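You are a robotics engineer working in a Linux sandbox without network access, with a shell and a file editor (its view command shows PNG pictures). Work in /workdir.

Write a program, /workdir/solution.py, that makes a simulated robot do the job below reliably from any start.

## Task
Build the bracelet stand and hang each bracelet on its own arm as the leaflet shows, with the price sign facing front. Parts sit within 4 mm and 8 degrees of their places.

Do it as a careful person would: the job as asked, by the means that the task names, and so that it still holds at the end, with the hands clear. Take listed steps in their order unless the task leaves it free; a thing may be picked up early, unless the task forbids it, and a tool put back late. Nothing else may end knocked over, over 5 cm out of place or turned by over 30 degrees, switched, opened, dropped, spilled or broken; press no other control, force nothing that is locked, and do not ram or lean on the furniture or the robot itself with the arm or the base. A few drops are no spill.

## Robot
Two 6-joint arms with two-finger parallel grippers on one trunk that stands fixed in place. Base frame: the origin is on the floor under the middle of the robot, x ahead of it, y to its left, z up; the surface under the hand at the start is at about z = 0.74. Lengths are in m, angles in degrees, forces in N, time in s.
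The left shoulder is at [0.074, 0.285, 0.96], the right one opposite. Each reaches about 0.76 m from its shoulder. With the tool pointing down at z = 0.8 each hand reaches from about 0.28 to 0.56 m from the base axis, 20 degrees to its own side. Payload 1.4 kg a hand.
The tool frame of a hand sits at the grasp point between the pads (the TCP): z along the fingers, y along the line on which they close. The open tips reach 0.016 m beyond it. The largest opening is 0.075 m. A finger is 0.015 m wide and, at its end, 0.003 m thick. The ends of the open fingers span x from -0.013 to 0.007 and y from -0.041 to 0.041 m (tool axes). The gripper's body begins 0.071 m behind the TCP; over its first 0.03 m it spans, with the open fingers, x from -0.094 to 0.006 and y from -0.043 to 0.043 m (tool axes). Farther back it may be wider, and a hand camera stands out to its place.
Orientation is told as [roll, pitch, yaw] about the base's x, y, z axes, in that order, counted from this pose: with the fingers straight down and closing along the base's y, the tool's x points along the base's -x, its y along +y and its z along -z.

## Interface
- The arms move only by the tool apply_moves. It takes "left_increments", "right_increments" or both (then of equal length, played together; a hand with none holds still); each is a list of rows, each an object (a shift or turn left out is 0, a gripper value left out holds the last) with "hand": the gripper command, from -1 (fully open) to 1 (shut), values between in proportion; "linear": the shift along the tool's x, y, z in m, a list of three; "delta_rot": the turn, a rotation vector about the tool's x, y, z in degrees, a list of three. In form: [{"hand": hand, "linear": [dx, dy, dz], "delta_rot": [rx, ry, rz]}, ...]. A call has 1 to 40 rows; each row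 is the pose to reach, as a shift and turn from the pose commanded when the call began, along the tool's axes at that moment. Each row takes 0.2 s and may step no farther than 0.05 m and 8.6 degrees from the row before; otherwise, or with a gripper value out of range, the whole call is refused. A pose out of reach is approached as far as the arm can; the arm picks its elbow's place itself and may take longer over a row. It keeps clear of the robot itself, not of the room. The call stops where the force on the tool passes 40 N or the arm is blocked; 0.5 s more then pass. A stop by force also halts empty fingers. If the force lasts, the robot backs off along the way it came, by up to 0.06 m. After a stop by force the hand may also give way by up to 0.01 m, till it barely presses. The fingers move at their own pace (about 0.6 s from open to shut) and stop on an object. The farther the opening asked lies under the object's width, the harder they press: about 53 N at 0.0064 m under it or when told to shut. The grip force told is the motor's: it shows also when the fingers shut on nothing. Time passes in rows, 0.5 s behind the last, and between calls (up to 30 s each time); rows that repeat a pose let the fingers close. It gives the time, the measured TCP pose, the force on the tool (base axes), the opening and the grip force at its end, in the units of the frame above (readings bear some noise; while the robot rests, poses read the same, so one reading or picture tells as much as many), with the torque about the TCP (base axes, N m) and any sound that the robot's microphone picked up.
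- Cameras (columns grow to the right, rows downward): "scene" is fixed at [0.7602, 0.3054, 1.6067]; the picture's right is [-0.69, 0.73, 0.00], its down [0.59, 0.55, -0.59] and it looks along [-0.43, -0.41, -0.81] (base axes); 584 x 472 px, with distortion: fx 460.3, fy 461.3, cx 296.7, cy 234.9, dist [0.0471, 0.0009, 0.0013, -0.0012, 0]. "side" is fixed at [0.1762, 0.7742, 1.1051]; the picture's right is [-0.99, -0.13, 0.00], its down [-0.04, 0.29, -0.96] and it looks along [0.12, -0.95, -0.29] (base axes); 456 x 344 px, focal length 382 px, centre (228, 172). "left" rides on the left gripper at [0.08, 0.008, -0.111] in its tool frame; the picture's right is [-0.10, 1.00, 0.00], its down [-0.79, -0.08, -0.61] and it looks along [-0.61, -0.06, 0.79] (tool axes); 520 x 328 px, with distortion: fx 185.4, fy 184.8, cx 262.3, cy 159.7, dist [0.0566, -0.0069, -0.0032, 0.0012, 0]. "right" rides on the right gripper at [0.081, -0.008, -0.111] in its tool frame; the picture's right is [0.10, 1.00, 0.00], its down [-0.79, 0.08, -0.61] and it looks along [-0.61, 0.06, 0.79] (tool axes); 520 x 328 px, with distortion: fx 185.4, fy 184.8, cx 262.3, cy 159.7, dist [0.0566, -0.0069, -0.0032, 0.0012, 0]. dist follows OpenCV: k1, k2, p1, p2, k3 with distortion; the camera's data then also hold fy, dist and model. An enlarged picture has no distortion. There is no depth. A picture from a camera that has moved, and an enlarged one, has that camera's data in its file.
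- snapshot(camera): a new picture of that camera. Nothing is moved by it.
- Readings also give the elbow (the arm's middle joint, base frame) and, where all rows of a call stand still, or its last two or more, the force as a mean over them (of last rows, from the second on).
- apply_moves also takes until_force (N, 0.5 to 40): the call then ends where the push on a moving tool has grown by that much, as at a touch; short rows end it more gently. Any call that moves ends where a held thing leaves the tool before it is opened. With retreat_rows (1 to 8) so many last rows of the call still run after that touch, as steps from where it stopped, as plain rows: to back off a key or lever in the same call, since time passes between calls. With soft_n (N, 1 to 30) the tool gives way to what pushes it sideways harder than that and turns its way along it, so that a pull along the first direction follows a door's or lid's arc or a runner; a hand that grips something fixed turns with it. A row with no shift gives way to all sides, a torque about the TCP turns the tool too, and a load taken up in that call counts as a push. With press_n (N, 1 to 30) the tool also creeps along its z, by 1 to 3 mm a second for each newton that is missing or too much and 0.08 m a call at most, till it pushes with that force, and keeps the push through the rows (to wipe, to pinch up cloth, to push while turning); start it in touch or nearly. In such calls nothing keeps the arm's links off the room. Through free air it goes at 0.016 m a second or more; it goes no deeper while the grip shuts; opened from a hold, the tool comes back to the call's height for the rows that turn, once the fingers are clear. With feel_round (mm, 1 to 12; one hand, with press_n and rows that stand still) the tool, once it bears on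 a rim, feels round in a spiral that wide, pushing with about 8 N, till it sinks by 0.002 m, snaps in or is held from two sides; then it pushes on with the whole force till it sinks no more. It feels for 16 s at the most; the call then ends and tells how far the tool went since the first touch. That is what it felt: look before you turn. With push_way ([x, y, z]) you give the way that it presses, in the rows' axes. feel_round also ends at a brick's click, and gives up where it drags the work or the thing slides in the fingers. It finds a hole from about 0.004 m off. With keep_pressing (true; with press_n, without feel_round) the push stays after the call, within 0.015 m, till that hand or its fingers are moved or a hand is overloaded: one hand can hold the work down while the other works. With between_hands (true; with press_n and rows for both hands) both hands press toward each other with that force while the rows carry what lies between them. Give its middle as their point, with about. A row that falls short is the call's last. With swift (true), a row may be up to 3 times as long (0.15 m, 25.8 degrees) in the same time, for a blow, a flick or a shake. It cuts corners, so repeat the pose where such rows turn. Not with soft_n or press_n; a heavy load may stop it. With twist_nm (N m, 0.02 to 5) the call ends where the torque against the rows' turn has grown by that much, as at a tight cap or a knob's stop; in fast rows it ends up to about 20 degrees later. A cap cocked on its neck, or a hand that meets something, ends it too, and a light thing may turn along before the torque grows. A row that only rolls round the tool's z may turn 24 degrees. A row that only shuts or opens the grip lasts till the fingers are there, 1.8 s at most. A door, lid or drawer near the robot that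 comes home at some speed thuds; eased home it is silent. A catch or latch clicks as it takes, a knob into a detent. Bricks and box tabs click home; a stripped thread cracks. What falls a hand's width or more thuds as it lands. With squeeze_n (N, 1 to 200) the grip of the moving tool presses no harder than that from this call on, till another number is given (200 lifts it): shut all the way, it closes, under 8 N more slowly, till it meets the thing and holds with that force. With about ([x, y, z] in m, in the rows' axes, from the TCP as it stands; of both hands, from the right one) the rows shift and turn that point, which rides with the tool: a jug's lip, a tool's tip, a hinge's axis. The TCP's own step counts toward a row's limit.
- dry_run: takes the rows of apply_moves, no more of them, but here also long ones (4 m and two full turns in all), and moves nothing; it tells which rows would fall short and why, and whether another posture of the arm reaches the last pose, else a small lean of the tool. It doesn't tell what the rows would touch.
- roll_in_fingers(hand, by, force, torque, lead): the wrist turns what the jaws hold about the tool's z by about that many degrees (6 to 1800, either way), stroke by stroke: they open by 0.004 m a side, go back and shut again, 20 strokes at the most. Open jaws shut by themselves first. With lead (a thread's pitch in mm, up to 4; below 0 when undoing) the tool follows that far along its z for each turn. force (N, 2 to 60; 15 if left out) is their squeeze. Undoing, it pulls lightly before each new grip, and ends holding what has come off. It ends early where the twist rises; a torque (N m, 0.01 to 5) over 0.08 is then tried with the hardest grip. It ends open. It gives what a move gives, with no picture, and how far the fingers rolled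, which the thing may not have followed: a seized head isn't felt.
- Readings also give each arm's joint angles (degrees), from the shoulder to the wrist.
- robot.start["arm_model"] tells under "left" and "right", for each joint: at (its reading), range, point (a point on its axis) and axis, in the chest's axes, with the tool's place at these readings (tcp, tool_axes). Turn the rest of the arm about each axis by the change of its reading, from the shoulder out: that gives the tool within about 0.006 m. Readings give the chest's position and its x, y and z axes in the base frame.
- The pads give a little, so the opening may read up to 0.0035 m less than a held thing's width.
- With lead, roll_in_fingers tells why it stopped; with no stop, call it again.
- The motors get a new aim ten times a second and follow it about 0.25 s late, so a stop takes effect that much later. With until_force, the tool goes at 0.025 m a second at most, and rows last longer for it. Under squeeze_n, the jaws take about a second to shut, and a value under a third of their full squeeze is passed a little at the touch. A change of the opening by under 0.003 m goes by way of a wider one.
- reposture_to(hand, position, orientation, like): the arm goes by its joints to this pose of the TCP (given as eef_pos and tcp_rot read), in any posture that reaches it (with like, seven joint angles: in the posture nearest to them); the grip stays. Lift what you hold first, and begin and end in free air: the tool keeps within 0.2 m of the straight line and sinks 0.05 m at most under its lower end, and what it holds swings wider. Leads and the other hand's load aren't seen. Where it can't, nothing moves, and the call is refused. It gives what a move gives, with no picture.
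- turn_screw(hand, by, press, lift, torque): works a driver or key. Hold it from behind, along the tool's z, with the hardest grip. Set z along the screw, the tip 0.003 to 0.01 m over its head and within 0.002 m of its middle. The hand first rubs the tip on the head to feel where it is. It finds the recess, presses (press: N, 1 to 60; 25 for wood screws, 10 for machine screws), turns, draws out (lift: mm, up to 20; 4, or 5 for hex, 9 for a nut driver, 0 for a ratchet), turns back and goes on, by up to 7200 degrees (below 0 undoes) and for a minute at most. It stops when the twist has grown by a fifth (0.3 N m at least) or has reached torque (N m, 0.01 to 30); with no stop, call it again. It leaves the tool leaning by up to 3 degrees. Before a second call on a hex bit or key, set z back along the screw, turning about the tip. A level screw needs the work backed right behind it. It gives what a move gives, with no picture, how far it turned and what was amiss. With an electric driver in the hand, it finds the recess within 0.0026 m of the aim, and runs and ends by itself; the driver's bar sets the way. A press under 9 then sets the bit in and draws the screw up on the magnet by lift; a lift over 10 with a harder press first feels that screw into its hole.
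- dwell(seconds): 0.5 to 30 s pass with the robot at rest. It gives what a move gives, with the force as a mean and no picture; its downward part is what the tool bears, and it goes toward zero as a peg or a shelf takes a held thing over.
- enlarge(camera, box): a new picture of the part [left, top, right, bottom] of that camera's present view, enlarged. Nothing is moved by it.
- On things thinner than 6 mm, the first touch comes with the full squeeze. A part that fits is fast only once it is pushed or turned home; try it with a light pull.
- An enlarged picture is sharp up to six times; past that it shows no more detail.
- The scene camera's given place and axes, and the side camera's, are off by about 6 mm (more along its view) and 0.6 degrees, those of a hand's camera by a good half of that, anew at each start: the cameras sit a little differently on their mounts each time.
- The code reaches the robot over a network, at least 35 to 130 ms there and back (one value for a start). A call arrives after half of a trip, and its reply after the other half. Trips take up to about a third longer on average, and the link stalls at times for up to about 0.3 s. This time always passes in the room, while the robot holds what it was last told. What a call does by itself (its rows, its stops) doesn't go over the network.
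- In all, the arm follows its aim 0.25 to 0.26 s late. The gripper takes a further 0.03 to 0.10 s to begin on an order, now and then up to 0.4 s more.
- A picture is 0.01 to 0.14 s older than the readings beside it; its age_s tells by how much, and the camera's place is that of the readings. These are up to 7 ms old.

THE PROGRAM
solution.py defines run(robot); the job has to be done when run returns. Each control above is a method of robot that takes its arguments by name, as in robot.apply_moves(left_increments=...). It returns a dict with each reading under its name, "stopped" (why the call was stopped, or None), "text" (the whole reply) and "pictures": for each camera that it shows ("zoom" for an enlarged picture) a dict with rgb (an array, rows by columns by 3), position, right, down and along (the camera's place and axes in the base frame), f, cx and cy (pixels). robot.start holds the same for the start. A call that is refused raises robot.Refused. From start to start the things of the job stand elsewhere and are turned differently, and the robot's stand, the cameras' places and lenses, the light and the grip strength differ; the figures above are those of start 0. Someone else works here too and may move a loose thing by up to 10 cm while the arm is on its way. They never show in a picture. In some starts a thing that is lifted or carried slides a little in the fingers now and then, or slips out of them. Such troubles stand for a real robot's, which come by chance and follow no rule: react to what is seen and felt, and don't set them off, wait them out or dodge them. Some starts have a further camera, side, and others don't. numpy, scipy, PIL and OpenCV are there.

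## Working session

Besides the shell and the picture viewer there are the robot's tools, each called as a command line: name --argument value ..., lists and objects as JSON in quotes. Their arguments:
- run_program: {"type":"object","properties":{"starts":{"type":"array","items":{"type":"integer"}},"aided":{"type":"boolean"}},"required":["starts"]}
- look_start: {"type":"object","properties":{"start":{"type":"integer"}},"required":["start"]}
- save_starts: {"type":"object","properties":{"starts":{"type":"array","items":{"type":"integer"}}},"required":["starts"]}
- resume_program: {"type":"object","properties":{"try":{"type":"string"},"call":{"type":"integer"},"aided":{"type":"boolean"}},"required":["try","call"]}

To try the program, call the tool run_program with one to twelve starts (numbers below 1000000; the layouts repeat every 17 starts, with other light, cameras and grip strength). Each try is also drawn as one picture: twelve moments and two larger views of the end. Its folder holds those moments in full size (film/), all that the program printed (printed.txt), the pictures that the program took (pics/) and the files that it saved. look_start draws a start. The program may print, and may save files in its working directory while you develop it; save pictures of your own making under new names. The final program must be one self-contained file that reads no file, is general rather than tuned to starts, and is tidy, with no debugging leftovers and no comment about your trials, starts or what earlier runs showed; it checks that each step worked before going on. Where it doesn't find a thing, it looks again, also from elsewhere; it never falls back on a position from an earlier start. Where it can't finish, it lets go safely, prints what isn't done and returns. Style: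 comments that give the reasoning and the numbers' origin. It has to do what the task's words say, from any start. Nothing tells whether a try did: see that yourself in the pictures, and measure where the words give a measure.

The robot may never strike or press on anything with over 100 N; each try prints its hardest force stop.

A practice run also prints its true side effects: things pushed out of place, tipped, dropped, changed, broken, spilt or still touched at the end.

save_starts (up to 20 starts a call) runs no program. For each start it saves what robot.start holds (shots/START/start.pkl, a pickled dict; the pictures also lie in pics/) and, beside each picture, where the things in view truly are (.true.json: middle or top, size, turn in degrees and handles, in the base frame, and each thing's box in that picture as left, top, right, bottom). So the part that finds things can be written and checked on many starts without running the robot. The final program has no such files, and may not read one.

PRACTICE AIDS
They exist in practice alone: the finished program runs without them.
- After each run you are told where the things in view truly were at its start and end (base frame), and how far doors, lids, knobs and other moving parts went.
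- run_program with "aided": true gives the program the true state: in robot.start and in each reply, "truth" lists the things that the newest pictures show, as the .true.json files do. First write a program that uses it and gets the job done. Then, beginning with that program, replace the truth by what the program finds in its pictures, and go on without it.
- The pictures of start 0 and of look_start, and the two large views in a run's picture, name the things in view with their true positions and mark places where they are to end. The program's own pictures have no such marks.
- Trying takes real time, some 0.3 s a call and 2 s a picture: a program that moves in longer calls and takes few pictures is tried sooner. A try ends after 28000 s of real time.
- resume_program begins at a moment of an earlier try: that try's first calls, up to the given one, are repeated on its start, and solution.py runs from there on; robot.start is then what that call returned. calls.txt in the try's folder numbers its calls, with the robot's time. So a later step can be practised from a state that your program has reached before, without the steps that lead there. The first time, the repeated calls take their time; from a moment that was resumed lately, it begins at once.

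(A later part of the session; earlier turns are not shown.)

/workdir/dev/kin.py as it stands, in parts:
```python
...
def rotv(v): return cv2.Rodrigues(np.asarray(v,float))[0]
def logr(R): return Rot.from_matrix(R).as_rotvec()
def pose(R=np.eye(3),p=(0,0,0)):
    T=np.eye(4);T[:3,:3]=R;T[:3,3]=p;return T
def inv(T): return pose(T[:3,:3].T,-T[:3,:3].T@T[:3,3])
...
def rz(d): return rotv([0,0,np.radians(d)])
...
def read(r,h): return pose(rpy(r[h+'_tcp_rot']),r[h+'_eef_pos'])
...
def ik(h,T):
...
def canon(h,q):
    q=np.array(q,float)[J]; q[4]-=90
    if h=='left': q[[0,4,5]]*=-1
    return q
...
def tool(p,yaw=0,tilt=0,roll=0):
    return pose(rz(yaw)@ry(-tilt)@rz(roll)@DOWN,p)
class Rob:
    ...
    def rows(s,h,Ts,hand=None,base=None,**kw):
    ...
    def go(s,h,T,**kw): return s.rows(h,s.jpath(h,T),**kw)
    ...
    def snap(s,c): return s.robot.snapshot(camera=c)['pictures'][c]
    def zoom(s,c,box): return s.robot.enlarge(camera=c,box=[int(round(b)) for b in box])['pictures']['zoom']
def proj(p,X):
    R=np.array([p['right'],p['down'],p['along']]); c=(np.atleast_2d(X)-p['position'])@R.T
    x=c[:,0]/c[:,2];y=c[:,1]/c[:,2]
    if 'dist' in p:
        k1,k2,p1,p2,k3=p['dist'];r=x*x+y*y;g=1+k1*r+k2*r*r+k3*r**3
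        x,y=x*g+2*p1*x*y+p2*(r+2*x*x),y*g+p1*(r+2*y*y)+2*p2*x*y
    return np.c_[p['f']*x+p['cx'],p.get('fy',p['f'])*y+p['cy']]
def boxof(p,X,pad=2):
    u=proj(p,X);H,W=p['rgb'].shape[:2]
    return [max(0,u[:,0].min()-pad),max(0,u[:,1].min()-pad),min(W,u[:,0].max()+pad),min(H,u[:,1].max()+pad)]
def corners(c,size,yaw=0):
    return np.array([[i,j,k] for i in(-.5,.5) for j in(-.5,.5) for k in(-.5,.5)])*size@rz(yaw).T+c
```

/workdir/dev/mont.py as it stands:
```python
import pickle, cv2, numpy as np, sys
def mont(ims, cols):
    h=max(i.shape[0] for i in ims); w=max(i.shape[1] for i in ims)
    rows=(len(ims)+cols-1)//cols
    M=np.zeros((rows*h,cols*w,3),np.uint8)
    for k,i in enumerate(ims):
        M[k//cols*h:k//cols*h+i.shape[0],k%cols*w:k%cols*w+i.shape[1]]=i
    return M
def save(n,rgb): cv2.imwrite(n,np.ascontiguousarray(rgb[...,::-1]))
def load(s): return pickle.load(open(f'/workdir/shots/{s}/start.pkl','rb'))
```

run_program --starts '[14]' --aided true

```text
start 14: the program ran to its end; ended at 351 s after 280 calls; force stops 0; side effects: none; picture: runs/005_start14/film.png
truly, at the start (base frame, m): stand base middle [0.428, 0.013, 0.753], turned -91.0 degrees; short post middle [0.289, -0.167, 0.785], turned 82.0 degrees; linen bracelet bar middle [0.479, 0.239, 0.756], turned -76.0 degrees; medium post middle [0.699, -0.146, 0.818], turned -91.0 degrees; linen bracelet bar middle [0.587, 0.237, 0.756], turned 105.0 degrees; tall post middle [0.697, -0.286, 0.846], turned -91.0 degrees; linen bracelet bar middle [0.521, 0.391, 0.756], turned -170.0 degrees; red stone bracelet middle [0.379, -0.33, 0.786], turned -106.0 degrees; orange stone bracelet middle [0.356, 0.222, 0.786], turned -111.0 degrees; green stone bracelet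 middle [0.375, 0.273, 0.786], turned -111.0 degrees; black stone bracelet middle [0.41, -0.225, 0.786], turned -106.0 degrees; blue stone bracelet middle [0.394, -0.278, 0.786], turned -106.0 degrees; pink stone bracelet middle [0.335, 0.168, 0.786], turned -111.0 degrees; bracelet price sign middle [0.63, -0.175, 0.779], turned -91.0 degrees; ring cone middle [0.464, -0.152, 0.776], turned -134.0 degrees; bracelet holder middle [0.394, -0.279, 0.754], turned -106.0 degrees
truly, at the end (base frame, m): stand base middle [0.428, 0.013, 0.753], turned -91.0 degrees; short post middle [0.289, -0.167, 0.785], turned 82.0 degrees; linen bracelet bar middle [0.479, 0.239, 0.756], turned -76.0 degrees; medium post middle [0.699, -0.146, 0.818], turned -91.0 degrees; linen bracelet bar middle [0.587, 0.237, 0.756], turned 105.0 degrees; tall post middle [0.697, -0.286, 0.846], turned -91.0 degrees; linen bracelet bar middle [0.521, 0.391, 0.756], turned -170.0 degrees; red stone bracelet middle [0.379, -0.33, 0.786], turned -106.0 degrees; orange stone bracelet middle [0.356, 0.222, 0.786], turned -111.0 degrees; green stone bracelet middle [0.375, 0.273, 0.786], turned -111.0 degrees; black stone bracelet middle [0.41, -0.225, 0.786], turned -106.0 degrees; blue stone bracelet middle [0.394, -0.278, 0.786], turned -106.0 degrees; pink stone bracelet middle [0.335, 0.168, 0.786], turned -111.0 degrees; bracelet price sign middle [0.63, -0.175, 0.779], turned -91.0 degrees; ring cone middle [0.464, -0.152, 0.776], turned -134.0 degrees
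```

```bash
cd /workdir/dev; cat > vis.py <<'E'
from kin import *
from scipy.spatial import ConvexHull
from scipy.ndimage import gaussian_filter1d
class Solid:
    def __init__(s,pts,paint='wood'):
        s.V=np.asarray(pts,float); s.paint=paint
        H=ConvexHull(s.V); eq=H.equations; E=[]
        for f,(tri,nb) in enumerate(zip(H.simplices,H.neighbors)):
            for k in range(3):
                if nb[k]>f and eq[f,:3]@eq[nb[k],:3]<1-1e-7: E.append((tri[k-1],tri[k-2],f,nb[k]))
        E=np.array(E); s.A,s.B=s.V[E[:,0]],s.V[E[:,1]]; s.n1,s.n2=eq[E[:,2],:3],eq[E[:,3],:3]
        s.crease=(s.n1*s.n2).sum(1)<.85
        s.eq=np.unique(eq.round(7),axis=0); s.c=(s.V.max(0)+s.V.min(0))/2; s.r=np.linalg.norm(s.V-s.c,axis=1).max()
    def hides(s,P,eye):
        d=eye-P; t=np.clip(((s.c-P)*d).sum(1)/(d*d).sum(1),0,1)
        near=np.linalg.norm(P+t[:,None]*d-s.c,axis=1)<s.r
        out=np.zeros(len(P),bool)
        if near.any():
            a=P[near]@s.eq[:,:3].T+s.eq[:,3]+1e-4; b=d[near]@s.eq[:,:3].T
            with np.errstate(all='ignore'): t=-a/b
            out[near]=np.maximum(np.where(b<0,t,0).max(1),0)<np.minimum(np.where(b>0,t,1).min(1),1)
        return out
def rect(x,y,z,c=(0,0)): return [[c[0]+i*x/2,c[1]+j*y/2,z] for i,j in((1,1),(-1,1),(-1,-1),(1,-1))]
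def circ(r,z,c=(0,0),n=32):
    a=np.arange(n)*2*np.pi/n; r=r/np.cos(np.pi/n)**.6
    return np.c_[c[0]+r*np.cos(a),c[1]+r*np.sin(a),np.full(n,z)].tolist()
class Shape:
    def __init__(s,solids,marks=()):
        s.solids=solids; s.marks=[np.array(m,float) for m in marks]
    def edges(s,eye):
        A,B,K=[],[],[]
        for k,o in enumerate(s.solids):
            f1=((eye-o.A)*o.n1).sum(1)>0; f2=((eye-o.A)*o.n2).sum(1)>0
            m=(f1!=f2)|(o.crease&f1); A.append(o.A[m]);B.append(o.B[m]);K.append(np.full(m.sum(),k))
        for m in s.marks:
            if eye[2]>m[0,2]: A.append(m);B.append(np.roll(m,1,0));K.append(np.full(len(m),-1))
        return np.vstack(A),np.vstack(B),np.concatenate(K)
BASE=Shape([Solid(rect(.2,.26,0)+rect(.2,.26,.026))],[rect(.0146,.0146,.026,(0,y)) for y in(-.046,.029,.104)]+[circ(.0054,.026,(.055,-.109),12),rect(.0712,.0042,.026,(-.045,-.109))])
def campose(p):
    U,_,V=np.linalg.svd(np.array([p['right'],p['down'],p['along']]).T); return pose(U@V,p['position'])
def pix(p,c): return c[:,:2]/c[:,2:]*p['f']+[p['cx'],p['cy']]
def tr(T,P): return P@T[:3,:3].T+T[:3,3]
def sample(p,shape,Tco,occ=(),step=4):
    eye=inv(Tco)[:3,3]; A,B,K=shape.edges(eye)
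    a,b=tr(Tco,A),tr(Tco,B); L=np.linalg.norm(np.cross(a,b),axis=1)/np.maximum(a[:,2],.03)/np.maximum(b[:,2],.03)*p['f']/step
    cum=np.r_[0,np.cumsum(L)]; s=np.arange(.5,cum[-1]); i=np.searchsorted(cum,s)-1; t=((s-cum[i])/L[i])[:,None]
    P=A[i]*(1-t)+B[i]*t; D=(B-A)[i]; D/=np.linalg.norm(D,axis=1)[:,None]; K=K[i]
    c=tr(Tco,P); u=pix(p,c); H,W=p['rgb'].shape[:2]
    m=(c[:,2]>.02)&(u[:,0]>3)&(u[:,0]<W-4)&(u[:,1]>3)&(u[:,1]<H-4); P,D,K=P[m],D[m],K[m]
    for sh,T in [(shape,Tco),*occ]:
        X=inv(T)@Tco
        for o in sh.solids:
            m=~o.hides(tr(X,P),tr(X,eye)); P,D,K=P[m],D[m],K[m]
    c=tr(Tco,P);u=pix(p,c); t=pix(p,tr(Tco,P+1e-4*D))-u; t/=np.linalg.norm(t,axis=1)[:,None]+1e-12
    return P,u,np.c_[-t[:,1],t[:,0]],K
def profiles(p,u,n,L):
    if 'lg' not in p: p['lg']=np.log(p['rgb'].astype(np.float32)+20)
    s=np.arange(-L,L+.1,.5); t=np.c_[-n[:,1],n[:,0]]; acc=0
    for k in(-1.5,-.5,.5,1.5):
        X=(u+k*t)[:,None]+s[None,:,None]*n[:,None]
        acc=acc+cv2.remap(p['lg'],X.astype(np.float32),None,cv2.INTER_LINEAR,borderMode=cv2.BORDER_REPLICATE)/4
    g=np.linalg.norm(gaussian_filter1d(acc,1.4,axis=1,order=1,mode='nearest'),axis=2)*2
    return s,g
def peaks(s,g,k=4):
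    m=(g[:,1:-1]>g[:,:-2])&(g[:,1:-1]>=g[:,2:]); v=np.where(m,g[:,1:-1],0)
    i=np.argsort(-v,1)[:,:k]; r=np.arange(len(g))[:,None]
    a,b,c=g[r,i],g[r,i+1],g[r,i+2]; off=np.clip(.5*(a-c)/(a-2*b+c-1e-9),-1,1)
    w=v[r,i]; return s[i+1]+.5*off,w*w/(w*w+.06**2)
def fit(p,shape,Tco,occ=(),Ls=(20,8,3),verbose=False):
    for L in Ls:
        P,u,n,K=sample(p,shape,Tco,occ)
        if len(P)<10: return Tco,0,0
        s,g=profiles(p,u,n,L); d,w=peaks(s,g)
        for sig in np.geomspace(L*.6,max(L*.1,.5),8):
            c=tr(Tco,P); e=d-((pix(p,c)-u)*n).sum(1)[:,None]
            W=w*np.exp(-.5*(e/sig)**2); tot=W.sum(1); res=(W*e).sum(1)/(tot+1e-9); wt=tot/(tot+.3)
            gr=np.c_[n,-(n*c[:,:2]).sum(1)/c[:,2]]*p['f']/c[:,2:]
            Jm=np.c_[gr,np.cross(c,gr)]
            x=np.linalg.solve(Jm.T@(wt[:,None]*Jm)/sig**2+np.diag([1/.01**2]*3+[1/.05**2]*3),Jm.T@(wt*res)/sig**2)
            Tco=pose(rotv(x[3:]),x[:3])@Tco
    return Tco,(wt>.3).mean(),np.sqrt((wt*res**2).sum()/wt.sum())
def draw(p,items,z=2,img=None):
    im=cv2.resize(p['rgb'],None,fx=z,fy=z,interpolation=cv2.INTER_CUBIC) if img is None else img
    for k,(sh,T) in enumerate(items):
        P,u,n,K=sample(p,sh,T,items[:k]+items[k+1:],step=5)
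        for x,y in (u+.5)*z-.5: cv2.circle(im,(int(round(x*16)),int(round(y*16))),14,(0,255,255),-1,cv2.LINE_AA,4)
    return im
E
cat > t1.py <<'E'
from vis import *
from mont import *
np.set_printoptions(precision=1,suppress=True,linewidth=200)
things,out=pickle.load(open('../runs/005_start14/z.pkl','rb'))
b=[t for t in things if t['name']=='stand base'][0]; B=pose(rz(b['yaw']),[*b['centre'][:2],.74])
ims=[];res=[]
for h,C,r,p in out:
    if p is None: res.append((h,C,r,None)); continue
    Tc=campose(p); T0=inv(Tc)@B; best=None
    for dx in(-.05,0,.05):
        for dy in(-.05,0,.05):
            T,q,e=fit(p,BASE,pose(rotv([dx,dy,0]))@T0,Ls=(12,6,3))
            if best is None or q>best[1]: best=T,q,e
    T,q,e=best
    M=inv(read(r,h))@Tc
    E=inv(read(r,h))@B@inv(T)@inv(M)
    res.append((h,C,r,(B@inv(T),M,q,e)))
    ims.append(draw(p,[(BASE,T)],1))
    if len(ims)<20: print(h,'%.2f %.2f'%(q,e),canon(h,r[h+'_joint angles']),'E',E[:3,3]*1000,np.degrees(logr(E[:3,:3])),'cmd',(read(r,h)[:3,3]-C[:3,3])*1000)
pickle.dump(res,open('err14.pkl','wb'))
save('../v/a.png',mont(ims[:27:3],3))
E
time python3 t1.py
```

```text
left 0.91 0.29 [-42.9  20.6  92.   44.1 -22.5  54.9] E [ 2.  -1.9 -6.8] [-0.6 -0.1  3.3] cmd [-5.2  0.8  3.3]
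left 0.95 0.36 [-29.4  20.1  76.2  67.5   0.7  44.7] E [ 1.   1.1 -5.9] [-0.  -0.5  3.6] cmd [  5.9   0.4 -13. ]
left 0.96 0.38 [-33.   11.   86.8  72.4  -4.6  24.2] E [ 4.2 -1.6 -3.6] [ 0.3 -1.   3. ] cmd [ 6.5 -4.4 -3.7]
left 0.92 0.35 [-47.7  41.   67.9  73.   -0.5 -45.6] E [ 2.4  3.5 -2.9] [ 0.4 -0.2  3.1] cmd [0.8 7.6 3.2]
left 0.94 0.38 [-42.  -13.5 131.4  25.5  -4.5  73.7] E [-1.8  5.2 -6.7] [ 0.9 -0.4  3.8] cmd [-4.8 -4.  -4.5]
left 0.88 0.32 [-31.5  17.  100.8  46.6   6.7  90.2] E [ 0.   4.4 -5.8] [-0.2 -0.4  3.3] cmd [ 1.  -0.2  2.6]
left 0.88 0.33 [-30.   18.6  98.4  49.8   7.9  92.4] E [ 0.   3.8 -5.4] [-0.1 -0.5  3.4] cmd [-4.   0.7 -4.9]
left 0.90 0.33 [-30.4  18.5  98.5  49.7   7.9  92.3] E [ 2.4  3.8 -5.9] [-0.1 -0.4  3.1] cmd [2.6 4.1 1.3]
left 0.94 0.38 [-35.3  24.7  76.7  69.7  -3.9 -11.4] E [ 6.2  0.9 -5.7] [ 0.3 -0.7  3. ] cmd [-0.6  2.5  3.1]
left 0.97 0.42 [-40.    0.3 106.   51.9  -3.9 -26.1] E [ 4.6 -0.4 -8.7] [-0.6  0.5  3.5] cmd [-4.4  4.8 -3.5]
left 0.91 0.33 [-44.1  21.6  99.6  51.3   2.   43.6] E [ 3.2  3.9 -3.8] [ 0.2 -0.4  2.8] cmd [0.3 4.9 2.3]
left 0.85 0.34 [-25.7  29.9  87.8  65.1  -1.3 -18.4] E [ 5.8  1.  -2.4] [ 1.5 -1.3  3.3] cmd [-4.  -2.2  3. ]
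left 0.92 0.29 [-38.9  38.4  66.8  81.2  -1.3 -37.8] E [ 4.1  1.1 -2.5] [ 1.1 -0.8  3. ] cmd [ 2.1 -1.2  3.9]
left 0.94 0.36 [-42.3   7.  113.4  39.9  -3.9  45.8] E [ 2.4  2.9 -5.4] [ 0.7 -0.1  3.1] cmd [-4.1  1.9 -5.7]
left 0.90 0.37 [-41.5   7.1 113.4  39.2  -4.   48.7] E [-0.2  2.2 -5.6] [ 0.7 -0.3  3.6] cmd [ -5.1  -2.2 -10.2]
left 0.93 0.37 [-42.2   7.  113.6  39.1  -4.   48.5] E [ 1.9  3.1 -5.2] [ 0.5 -0.2  3.4] cmd [ 0.2  1.3 -4.8]
left 0.85 0.27 [-30.3  32.   85.5  68.9  -0.9 -50.7] E [ 5.1  1.1 -5. ] [ 0.9 -0.4  3.5] cmd [-1.3  1.4  2.5]
left 0.94 0.33 [-33.3  20.3  87.5  65.9   3.6  67.9] E [ 2.4  3.1 -4.8] [ 0.1 -0.5  2.6] cmd [ 0.2  4.8 -6.6]
left 0.97 0.27 [-42.9   4.5 109.9  44.9  -0.   93.2] E [ 0.5  0.9 -3.7] [-0.2 -0.6  3. ] cmd [-3.4  1.1 -6.5]
real	0m6.471s
user	0m6.220s
sys	0m0.369s
```

View /workdir/v/a.png

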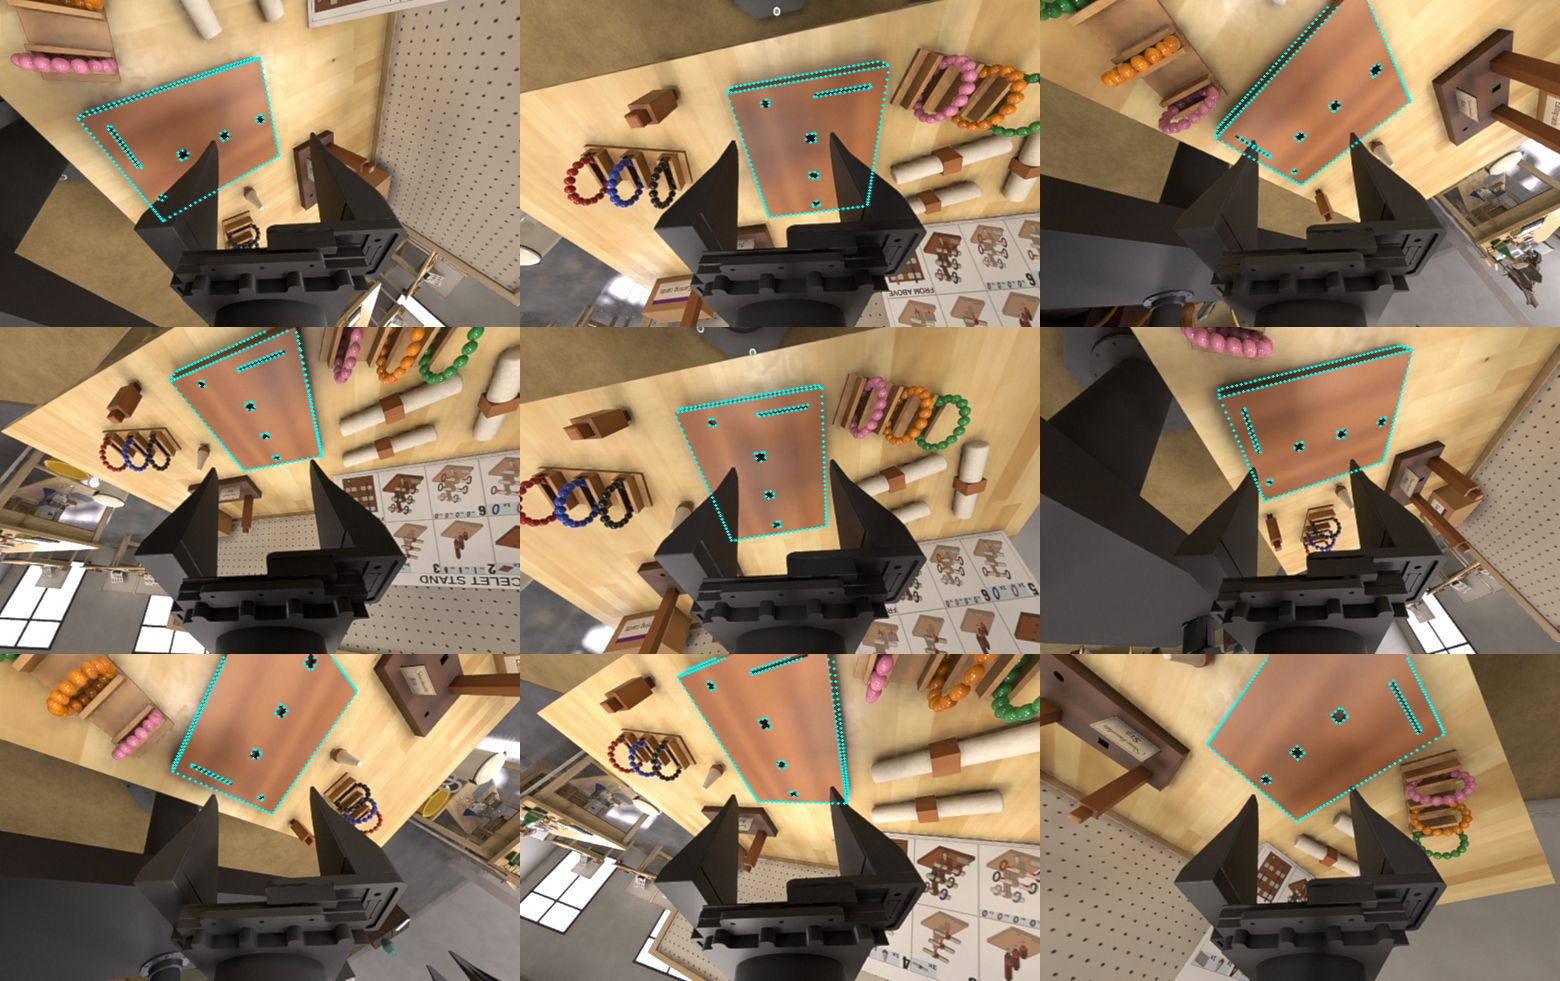

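```bash
cd /workdir/dev; cat > t2.py <<'E'
from vis import *
import pickle
from scipy.optimize import least_squares
np.set_printoptions(precision=2,suppress=True,linewidth=200)
res=pickle.load(open('err14.pkl','rb'))
def axes(h,a):
    R=rz(a[0]); p=np.array([.06,.3*SIDE[h],.96]);P=[p];A=[np.array([0,0,1.])]; p=p+R@[.02,0,0];P.append(p);A.append(R[:,1])
    R=R@ry(a[1]); p=p+R@[0,0,UP];P.append(p);A.append(R[:,1])
    R=R@ry(a[2]-90); p=p+R@[.245,0,.06];P.append(p);A.append(R[:,1])
    R=R@ry(a[3]-90); p=p+R@[0,0,-.074];P.append(p);A.append(-R[:,0])
    R=R@rx(-a[4]);P.append(p);A.append(-R[:,2])
    return np.array(P),np.array(A),R
def grav(h,a):
    P,A,R=axes(h,a)
    ms=[(1.2,(P[1]+P[2])/2,1),(1.,(P[2]+P[3])/2,2),(.45,P[4],3),(1.0,P[4]+R@[0,0,-.06],5)]
    return np.array([sum(A[j]@np.cross(c-P[j],[0,0,-9.8*m]) for m,c,k in ms if k>=j) for j in range(6)])
for h in SIDE:
    D=[];prev=None
    for hh,C,r,x in res:
        if hh!=h: continue
        a=ik(h,read(r,h)); ac=ik(h,C)
        if prev is None: sg=np.zeros(6)
        else: sg=np.clip(sg+(a-prev)/.3,-1,1)
        prev=a
        if x is not None and x[2]>.75: D.append((a,sg.copy(),x[0],x[1],grav(h,a),a-ac))
    print(h,len(D))
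    def model(x,use):
        out=[]
        for a,sg,Tc,M,g,_ in D:
            b=a+x[:6]+use[0]*x[6:12]*g+use[1]*x[12:18]*sg+use[2]*x[30:36]*np.sign(g)
            T=fk(h,b)@pose(rotv(np.radians(x[21:24])),x[18:21]/1000)@M
            Tc=pose(rz(x[26]),[.428+x[24]/1000,.013+x[25]/1000,0])@pose(p=[-.428,-.013,0])@Tc
            E=inv(T@inv(M))@Tc@inv(M); out.append(np.r_[E[:3,3]*1000,np.degrees(logr(E[:3,:3]))])
        return np.array(out)
    for use in [(0,0,0),(1,0,0),(1,1,0),(1,1,1)]:
        f=lambda x:np.r_[(model(x,use)*[1,1,1,4,4,4]).ravel(),x[:18]/3,x[18:21]/3,x[21:24]/.5,x[24:26]/.3,x[26]/.3,x[27:]/3]
        x=least_squares(f,np.zeros(36),loss='soft_l1').x
        print(use,'rms',model(x,use).std(0),'\n   off',x[:6],'comp',x[6:12],'back',x[12:18],'mount',x[18:24],'base',x[24:27],x[30:])
    dq=np.array([d[5] for d in D]); sg=np.array([d[1] for d in D]); g=np.array([d[4] for d in D])
    for j in range(6):
        A=np.c_[np.ones(len(D)),sg[:,j],g[:,j]]; c=np.linalg.lstsq(A,dq[:,j],rcond=None)[0]; print('  j',j,'read-cmd',c,'res %.2f'%(dq[:,j]-A@c).std(),'g',g[:,j].mean().round(2))
E
time python3 t2.py
```

```text
left 48
(0, 0, 0) rms [1.32 2.41 1.96 0.45 0.45 0.3 ] 
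   off [-0.16 -0.12  0.57 -0.75  0.24  3.94] comp [-0.  0. -0. -0.  0. -0.] back [ 0. -0.  0. -0.  0. -0.] mount [ 3.94  1.74 -6.23  0.28 -0.33  0.03] base [ 0.32 -0.14 -0.98] [0. 0. 0. 0. 0. 0.]
(1, 0, 0) rms [1.38 2.33 1.72 0.43 0.37 0.29] 
   off [-0.12 -0.72  3.23 -0.22  0.32  4.04] comp [ 0.    0.04 -0.65  1.64  1.86 -0.  ] back [-0. -0. -0.  0. -0. -0.] mount [ 4.01  1.81 -1.83  0.15 -0.38  0.03] base [ 0.14 -0.06 -1.05] [0. 0. 0. 0. 0. 0.]
(1, 1, 0) rms [1.27 2.18 1.68 0.41 0.32 0.23] 
   off [-0.09 -0.53  2.44  0.02  0.35  4.27] comp [ 0.    0.03 -0.54  1.36  1.08  0.  ] back [-0.17 -0.04 -0.08 -0.16 -0.17 -0.17] mount [ 4.1   1.94 -1.85  0.12 -0.45  0.03] base [ 0.37 -0.15 -1.24] [0. 0. 0. 0. 0. 0.]
(1, 1, 1) rms [1.23 2.2  1.69 0.4  0.32 0.22] 
   off [-0.1  -0.21  1.39 -0.1   0.37  4.31] comp [ 0.    0.03 -0.59  1.04  0.85  0.  ] back [-0.17 -0.03 -0.06 -0.13 -0.16 -0.17] mount [ 4.16  2.16 -2.3   0.08 -0.44  0.03] base [ 0.35 -0.15 -1.28] [ 0.   -0.21  1.39  0.18  0.03 -0.03]
  j 0 read-cmd [-0.03 -0.44  0.  ] res 0.17 g 0.0
  j 1 read-cmd [-0.15 -1.29  0.04] res 0.44 g 8.2
  j 2 read-cmd [ 0.51 -0.91 -0.07] res 0.50 g 5.02
  j 3 read-cmd [-0.05 -0.84  0.61] res 0.69 g 0.29
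  j 4 read-cmd [ 0.05 -0.66  3.53] res 0.42 g -0.0
  j 5 read-cmd [ 0.01 -1.82  0.  ] res 0.80 g -0.0
right 48
(0, 0, 0) rms [1.78 1.95 1.79 0.41 0.51 0.32] 
   off [ 0.21 -0.14  0.17 -2.73  0.32  2.36] comp [ 0. -0. -0. -0.  0.  0.] back [0. 0. 0. 0. 0. 0.] mount [ 0.51  4.19  0.01 -0.69 -0.55 -0.  ] base [12.76  0.83 -0.38] [0. 0. 0. 0. 0. 0.]
(1, 0, 0) rms [1.68 1.9  1.54 0.43 0.47 0.32] 
   off [ 0.71 -3.53  1.79 -2.65  0.47  2.5 ] comp [-0.    0.21 -0.11  1.13  3.06  0.  ] back [ 0. -0. -0. -0. -0. -0.] mount [ 0.41  4.01  5.35 -0.78 -0.39  0.  ] base [ 7.    0.47 -0.02] [0. 0. 0. 0. 0. 0.]
(1, 1, 0) rms [1.52 1.78 1.51 0.39 0.43 0.25] 
   off [ 0.63 -3.23  1.62 -2.36  0.42  2.53] comp [ 0.    0.21 -0.16  0.78  2.06  0.  ] back [-0.11 -0.04 -0.04 -0.21 -0.14 -0.2 ] mount [ 0.61  4.32  5.44 -0.79 -0.39  0.  ] base [ 8.34  0.62 -0.15] [0. 0. 0. 0. 0. 0.]
(1, 1, 1) rms [1.5  1.77 1.52 0.4  0.43 0.25] 
   off [ 0.64 -1.62  0.86 -2.39  0.42  2.54] comp [-0.    0.21 -0.17  0.76  1.77  0.  ] back [-0.12 -0.04 -0.04 -0.22 -0.14 -0.2 ] mount [ 0.62  4.31  5.4  -0.78 -0.38  0.  ] base [ 8.25  0.62 -0.16] [ 0.   -1.62  0.86  0.03  0.03 -0.02]
  j 0 read-cmd [-0.06 -0.42  0.  ] res 0.13 g 0.0
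  j 1 read-cmd [-1.36 -1.45  0.17] res 0.50 g 8.37
  j 2 read-cmd [ 1.05 -1.08 -0.21] res 0.33 g 5.1
  j 3 read-cmd [ 0.14 -1.36 -0.07] res 0.77 g 0.38
  j 4 read-cmd [-0.   -0.95  1.17] res 0.34 g -0.03
  j 5 read-cmd [-0.13 -1.48  0.  ] res 0.75 g 0.0
real	0m27.428s
user	0m30.521s
sys	0m0.039s
```

```bash
cd /workdir/dev; python3 - <<'E'
from vis import *
import pickle
np.set_printoptions(precision=2,suppress=True,linewidth=200,sign=' ',floatmode='fixed')
res=pickle.load(open('err14.pkl','rb'))
for k0 in (5,20,95):
  h=res[k0][0]; a0=ik(h,res[k0][1]); print(a0)
  for hh,C,r,x in res[k0:k0+10]:
    print('cmd',ik(h,C)-a0,'read',ik(h,read(r,h))-a0,'F',r[h+'_wrist_force'])
E
```

```text
[-30.98  18.31  99.13  48.94   8.11  91.83]
cmd [ 0.00  0.00  0.00  0.00  0.00  0.00] read [-0.54 -1.28  1.63 -2.31 -1.42 -1.66] F [-1.5, 0.9, -0.4]
cmd [ 0.16  0.37 -0.50  0.15  0.04  0.16] read [-0.37 -0.89  0.72 -0.56 -0.53 -0.86] F [-2.0, 1.3, -0.4]
cmd [ 0.32  0.74 -1.00  0.30  0.08  0.31] read [-0.20 -0.48  0.09 -0.33 -0.48 -0.68] F [-1.9, 0.7, -0.7]
cmd [ 0.48  1.11 -1.50  0.46  0.11  0.47] read [ 0.03 -0.12 -0.25 -0.21 -0.43 -0.45] F [-1.7, 1.0, -0.8]
cmd [ 0.63  1.48 -2.01  0.62  0.15  0.62] read [ 0.11  0.30 -0.67 -0.19 -0.39 -0.27] F [-1.7, 0.7, -0.8]
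cmd [ 1.03  1.18 -1.60  0.57  0.24  1.02] read [ 0.55  0.28 -0.64 -0.15 -0.30  0.06] F [-1.5, 0.1, 0.4]
cmd [ 1.44  0.87 -1.19  0.52  0.34  1.41] read [ 0.97  0.31 -0.69 -0.17 -0.19  0.46] F [-1.0, 0.5, -0.9]
cmd [ 1.44  0.73 -1.69  1.17  0.34  1.41] read [ 1.01  0.25 -0.66  0.37 -0.21  0.57] F [-1.5, 0.5, -0.6]
cmd [ 1.44  0.59 -2.20  1.82  0.34  1.41] read [ 1.01  0.23 -0.61  0.74 -0.22  0.62] F [-0.7, 0.4, -0.9]
cmd [-0.00  0.00  0.00  0.00 -0.00 -0.00] read [ 0.58  0.22 -0.64  0.76 -0.25  0.50] F [1.7, -1.0, 0.5]
[-42.67   5.94 114.00  38.57  -4.78  48.12]
cmd [ 0.00  0.00  0.00  0.00  0.00  0.00] read [ 0.40  1.11 -0.59  1.31  0.91 -2.34] F [0.9, -0.8, 0.8]
cmd [ 0.24  0.31 -0.34  0.01  0.09  0.23] read [ 0.42  1.14 -0.58  0.60  0.84 -0.96] F [0.8, -1.4, -0.4]
cmd [ 0.49  0.62 -0.69  0.03  0.18  0.45] read [ 0.42  1.12 -0.51  0.53  0.77 -0.75] F [0.1, -1.0, 0.5]
cmd [ 0.73  0.93 -1.03  0.05  0.27  0.68] read [ 0.58  1.17 -0.59  0.60  0.79 -0.48] F [0.9, 0.0, -0.8]
cmd [ 0.96  1.24 -1.38  0.07  0.35  0.90] read [ 0.69  1.19 -0.63  0.62  0.83 -0.37] F [-0.3, 0.3, -0.8]
cmd [ 1.36  0.81 -0.90 -0.01  0.50  1.27] read [ 0.77  1.18 -0.57  0.53  0.83  0.02] F [-0.4, -0.7, 0.3]
cmd [ 1.77  0.39 -0.42 -0.10  0.65  1.65] read [ 1.09  1.10 -0.54  0.55  0.83  0.44] F [0.3, -1.7, -0.4]
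cmd [ 1.77  0.21 -0.93  0.59  0.65  1.65] read [ 1.12  1.11 -0.57  0.56  0.88  0.57] F [0.1, -1.7, -0.1]
cmd [ 1.77  0.04 -1.44  1.28  0.65  1.65] read [ 1.15  1.09 -0.61  0.60  0.89  0.59] F [0.2, -0.2, -0.9]
cmd [ 0.00  0.00 -0.00  0.00  0.00  0.00] read [ 0.50  1.04 -0.40  0.53  0.77  0.48] F [0.9, -0.9, -0.4]
[ 43.73  15.31 103.44  41.00  -7.39 -20.25]
cmd [ 0.00  0.00  0.00  0.00  0.00  0.00] read [-0.63  1.53 -0.82  0.96  0.74  1.80] F [1.5, 1.0, 0.1]
cmd [-0.22  0.31 -0.40  0.12 -0.08 -0.21] read [-0.64  1.53 -0.71  0.68  0.63  0.59] F [0.9, 1.7, 0.0]
cmd [-0.44  0.62 -0.81  0.24 -0.15 -0.41] read [-0.64  1.56 -0.77  0.72  0.57  0.40] F [1.0, 0.5, -0.7]
cmd [-0.65  0.93 -1.22  0.36 -0.23 -0.62] read [-0.78  1.59 -0.88  0.83  0.49  0.17] F [0.3, -0.5, -0.5]
cmd [-0.87  1.25 -1.63  0.49 -0.30 -0.82] read [-0.86  1.60 -0.91  0.85  0.50 -0.09] F [-0.1, -0.5, -0.8]
cmd [-0.53  1.67 -2.18  0.57 -0.18 -0.50] read [-0.67  1.53 -0.80  0.72  0.46 -0.09] F [-0.3, -1.1, 0.3]
cmd [-0.19  2.09 -2.73  0.66 -0.06 -0.18] read [-0.58  1.65 -1.38  0.86  0.44 -0.06] F [-1.2, -2.0, 0.1]
cmd [-0.19  1.93 -3.22  1.31 -0.06 -0.18] read [-0.57  1.62 -1.78  0.86  0.46 -0.09] F [-1.2, -1.4, -0.7]
cmd [-0.19  1.78 -3.73  1.97 -0.06 -0.18] read [-0.62  1.58 -2.14  0.85  0.37 -0.17] F [-0.8, -1.3, -0.5]
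cmd [ 0.00  0.00  0.00  0.00 -0.00  0.00] read [-0.57  1.51 -0.93  0.77  0.42 -0.07] F [1.7, 1.1, -0.2]
```

```bash
cd /workdir; cat > solution.py <<'E'
import sys; sys.path.insert(0,'/workdir/dev')
from kin import *
import pickle
def run(robot):
    R=Rob(robot); out=[]
    R.go('right',tool([.2,-.55,1.05],-70,20))
    side=robot.start['pictures']['side']
    for roll,hand in [(0,-1),(90,-1),(90,1),(-90,-1),(-90,0.2)]:
        T=tool([.36+.044*(1-np.cos(np.radians(roll))),.2,.95],0,0,roll)
        R.go('left',T,hand=hand); R.rows('left',[T]*4,hand=hand)
        out.append(('g',roll,hand,dict(R.r),R.zoom('side',boxof(side,corners(T[:3,3]+[0,0,.07],[.26,.1,.2]))),R.zoom('left',[150,90,370,250]),R.zoom('left',[0,0,520,328])))
    T=tool([.36,.2,.95],0,0,0);R.go('left',T,hand=-1)
    out.append(('w',R.zoom('side',boxof(side,corners(T[:3,3]+[0,0,.14],[.36,.1,.34])))))
    for p,yaw,tilt in [([.46,.12,.97],-10,12),([.46,.0,.93],-25,12)]:
        R.go('left',tool(p,yaw,tilt))
        out.append(('l',R.zoom('left',[0,0,520,328]),R.zoom('left',[200,70,330,200])))
    R.go('left',tool([.2,.55,1.05],70,20))
    out.append(('s',R.snap('side'),R.zoom('side',[60,150,130,230]),R.zoom('side',[0,90,140,300])))
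    pickle.dump(out,open('z.pkl','wb'))
E
```

```text
(no output)
```

run_program --starts '[0]'

```text
start 0: the program crashed; ended at 31 s after 31 calls; force stops 0; side effects: none; picture: runs/006_start0/film.png
truly, at the start (base frame, m): stand base middle [0.278, -0.158, 0.753], turned -104.0 degrees; short post middle [0.593, -0.492, 0.785], turned 150.0 degrees; linen bracelet bar middle [0.361, 0.088, 0.756], turned -60.0 degrees; medium post middle [0.394, -0.343, 0.818], turned -91.0 degrees; linen bracelet bar middle [0.381, 0.259, 0.756], turned -1.0 degrees; tall post middle [0.39, -0.483, 0.846], turned -91.0 degrees; linen bracelet bar middle [0.498, -0.082, 0.756], turned 93.0 degrees; red stone bracelet middle [0.231, -0.444, 0.786], turned -91.0 degrees; orange stone bracelet middle [0.228, 0.093, 0.786], turned -77.0 degrees; green stone bracelet middle [0.215, 0.146, 0.786], turned -77.0 degrees; black stone bracelet middle [0.232, -0.334, 0.786], turned -91.0 degrees; blue stone bracelet middle [0.232, -0.389, 0.786], turned -91.0 degrees; pink stone bracelet middle [0.241, 0.037, 0.786], turned -77.0 degrees; bracelet price sign middle [0.325, -0.372, 0.779], turned -91.0 degrees; ring cone middle [0.336, -0.548, 0.776], turned 177.0 degrees; bracelet holder middle [0.228, 0.091, 0.754], turned -77.0 degrees
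truly, at the end (base frame, m): stand base middle [0.278, -0.158, 0.753], turned -104.0 degrees; short post middle [0.593, -0.492, 0.785], turned 150.0 degrees; linen bracelet bar middle [0.361, 0.088, 0.756], turned -60.0 degrees; medium post middle [0.394, -0.343, 0.818], turned -91.0 degrees; linen bracelet bar middle [0.381, 0.259, 0.756], turned -1.0 degrees; tall post middle [0.39, -0.483, 0.846], turned -91.0 degrees; linen bracelet bar middle [0.498, -0.082, 0.756], turned 93.0 degrees; red stone bracelet middle [0.231, -0.444, 0.786], turned -91.0 degrees; orange stone bracelet middle [0.228, 0.093, 0.786], turned -77.0 degrees; green stone bracelet middle [0.215, 0.146, 0.786], turned -77.0 degrees; black stone bracelet middle [0.232, -0.334, 0.786], turned -91.0 degrees; blue stone bracelet middle [0.232, -0.389, 0.786], turned -91.0 degrees; pink stone bracelet middle [0.241, 0.037, 0.786], turned -77.0 degrees; bracelet price sign middle [0.325, -0.372, 0.779], turned -91.0 degrees; ring cone middle [0.336, -0.548, 0.776], turned 177.0 degrees; leaflet middle [0.646, 0.081, 0.873], turned -88.0 degrees
Traceback (most recent call last):
  File "solution.py", line 15, in run
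    R.go('left',tool(p,yaw,tilt))
    ~~~~^^^^^^^^^^^^^^^^^^^^^^^^^
  File "/workdir/dev/kin.py", line 83, in go
    def go(s,h,T,**kw): return s.rows(h,s.jpath(h,T),**kw)
                                        ~~~~~~~^^^^^
  File "/workdir/dev/kin.py", line 77, in jpath
    a=ik(h,s.cmd[h]); b=ik(h,T); assert okq(b),b
                                        ~~~^^^
AssertionError: None
```

```bash
cd /workdir/dev; python3 -c "
from mont import *
import glob
Z=pickle.load(open(sorted(glob.glob('../runs/*/z.pkl'))[-1],'rb'))
g=lambda im:(255*(im/255.)**.55).astype(np.uint8)
save('../v/a.png',mont([g(z[4]['rgb']) for z in Z[:5]]+[g(Z[5][1]['rgb'])]+[g(Z[i][5]['rgb']) for i in (0,2,4)]+[Z[6][1]['rgb'],Z[7][1]['rgb'],Z[7][2]['rgb']],3))
"
```

```text
Traceback (most recent call last):
  File "<string>", line 6, in <module>
    save('../v/a.png',mont([g(z[4]['rgb']) for z in Z[:5]]+[g(Z[5][1]['rgb'])]+[g(Z[i][5]['rgb']) for i in (0,2,4)]+[Z[6][1]['rgb'],Z[7][1]['rgb'],Z[7][2]['rgb']],3))
                              ~~~~^^^^^^^
KeyError: 'rgb'
```

View /workdir/v/a.png

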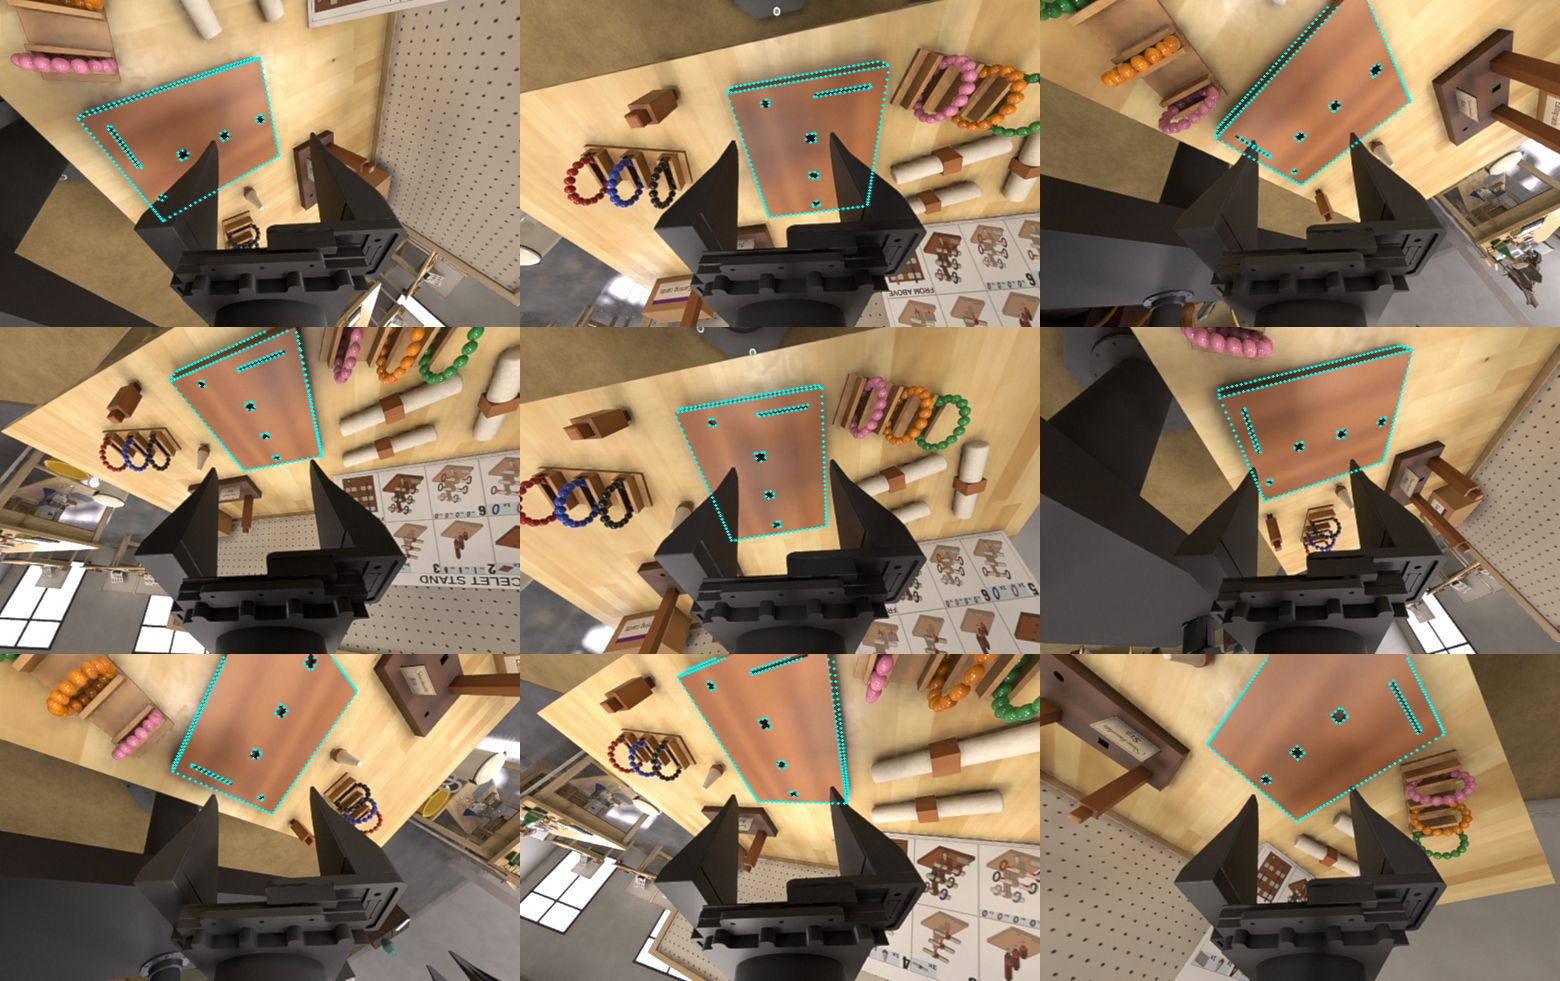

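```bash
cd /workdir; sed -i 's/\[(\[.46,.12,.97\],-10,12),(\[.46,.0,.93\],-25,12)\]/[([.46,.12,.97],-10,20),([.45,.0,.90],-20,25)]/' solution.py; python3 -c "
import sys; sys.path.insert(0,'dev')
from kin import *
for p,y,t in [([.46,.12,.97],-10,20),([.45,.0,.90],-20,25)]: print(ik('left',tool(p,y,t)))"; rm v/a.png
```

```text
[-24.7440783   28.89859778  70.31531988  61.39475239  -4.99361979
 -13.8903674 ]
[-38.7040037   38.09677436  72.66726252  45.40582846  -7.78897207
 -17.05804786]
```

run_program --starts '[0]'

```text
start 0: the program ran to its end; ended at 40 s after 38 calls; force stops 0; side effects: none; picture: runs/007_start0/film.png
truly, at the start (base frame, m): stand base middle [0.278, -0.158, 0.753], turned -104.0 degrees; short post middle [0.593, -0.492, 0.785], turned 150.0 degrees; linen bracelet bar middle [0.361, 0.088, 0.756], turned -60.0 degrees; medium post middle [0.394, -0.343, 0.818], turned -91.0 degrees; linen bracelet bar middle [0.381, 0.259, 0.756], turned -1.0 degrees; tall post middle [0.39, -0.483, 0.846], turned -91.0 degrees; linen bracelet bar middle [0.498, -0.082, 0.756], turned 93.0 degrees; red stone bracelet middle [0.231, -0.444, 0.786], turned -91.0 degrees; orange stone bracelet middle [0.228, 0.093, 0.786], turned -77.0 degrees; green stone bracelet middle [0.215, 0.146, 0.786], turned -77.0 degrees; black stone bracelet middle [0.232, -0.334, 0.786], turned -91.0 degrees; blue stone bracelet middle [0.232, -0.389, 0.786], turned -91.0 degrees; pink stone bracelet middle [0.241, 0.037, 0.786], turned -77.0 degrees; bracelet price sign middle [0.325, -0.372, 0.779], turned -91.0 degrees; ring cone middle [0.336, -0.548, 0.776], turned 177.0 degrees; bracelet holder middle [0.228, 0.091, 0.754], turned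 -77.0 degrees
truly, at the end (base frame, m): stand base middle [0.278, -0.158, 0.753], turned -104.0 degrees; short post middle [0.593, -0.492, 0.785], turned 150.0 degrees; linen bracelet bar middle [0.361, 0.088, 0.756], turned -60.0 degrees; medium post middle [0.394, -0.343, 0.818], turned -91.0 degrees; linen bracelet bar middle [0.381, 0.259, 0.756], turned -1.0 degrees; tall post middle [0.39, -0.483, 0.846], turned -91.0 degrees; linen bracelet bar middle [0.498, -0.082, 0.756], turned 93.0 degrees; red stone bracelet middle [0.231, -0.444, 0.786], turned -91.0 degrees; orange stone bracelet middle [0.228, 0.093, 0.786], turned -77.0 degrees; green stone bracelet middle [0.215, 0.146, 0.786], turned -77.0 degrees; black stone bracelet middle [0.232, -0.334, 0.786], turned -91.0 degrees; blue stone bracelet middle [0.232, -0.389, 0.786], turned -91.0 degrees; pink stone bracelet middle [0.241, 0.037, 0.786], turned -77.0 degrees; bracelet price sign middle [0.325, -0.372, 0.779], turned -91.0 degrees; ring cone middle [0.336, -0.548, 0.776], turned 177.0 degrees; bracelet holder middle [0.232, -0.39, 0.754], turned -91.0 degrees
```

```bash
cd /workdir/dev; python3 -c "
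from mont import *
import glob
Z=pickle.load(open(sorted(glob.glob('../runs/*/z.pkl'))[-1],'rb'))
g=lambda im:(255*(im/255.)**.55).astype(np.uint8)
save('../v/a.png',mont([g(z[4]['rgb']) for z in Z[:5]]+[g(Z[5][1]['rgb'])]+[g(Z[i][5]['rgb']) for i in (0,2,4)]+[Z[6][1]['rgb'],Z[7][1]['rgb'],Z[7][2]['rgb']],3))
"
```

```text
(no output)
```

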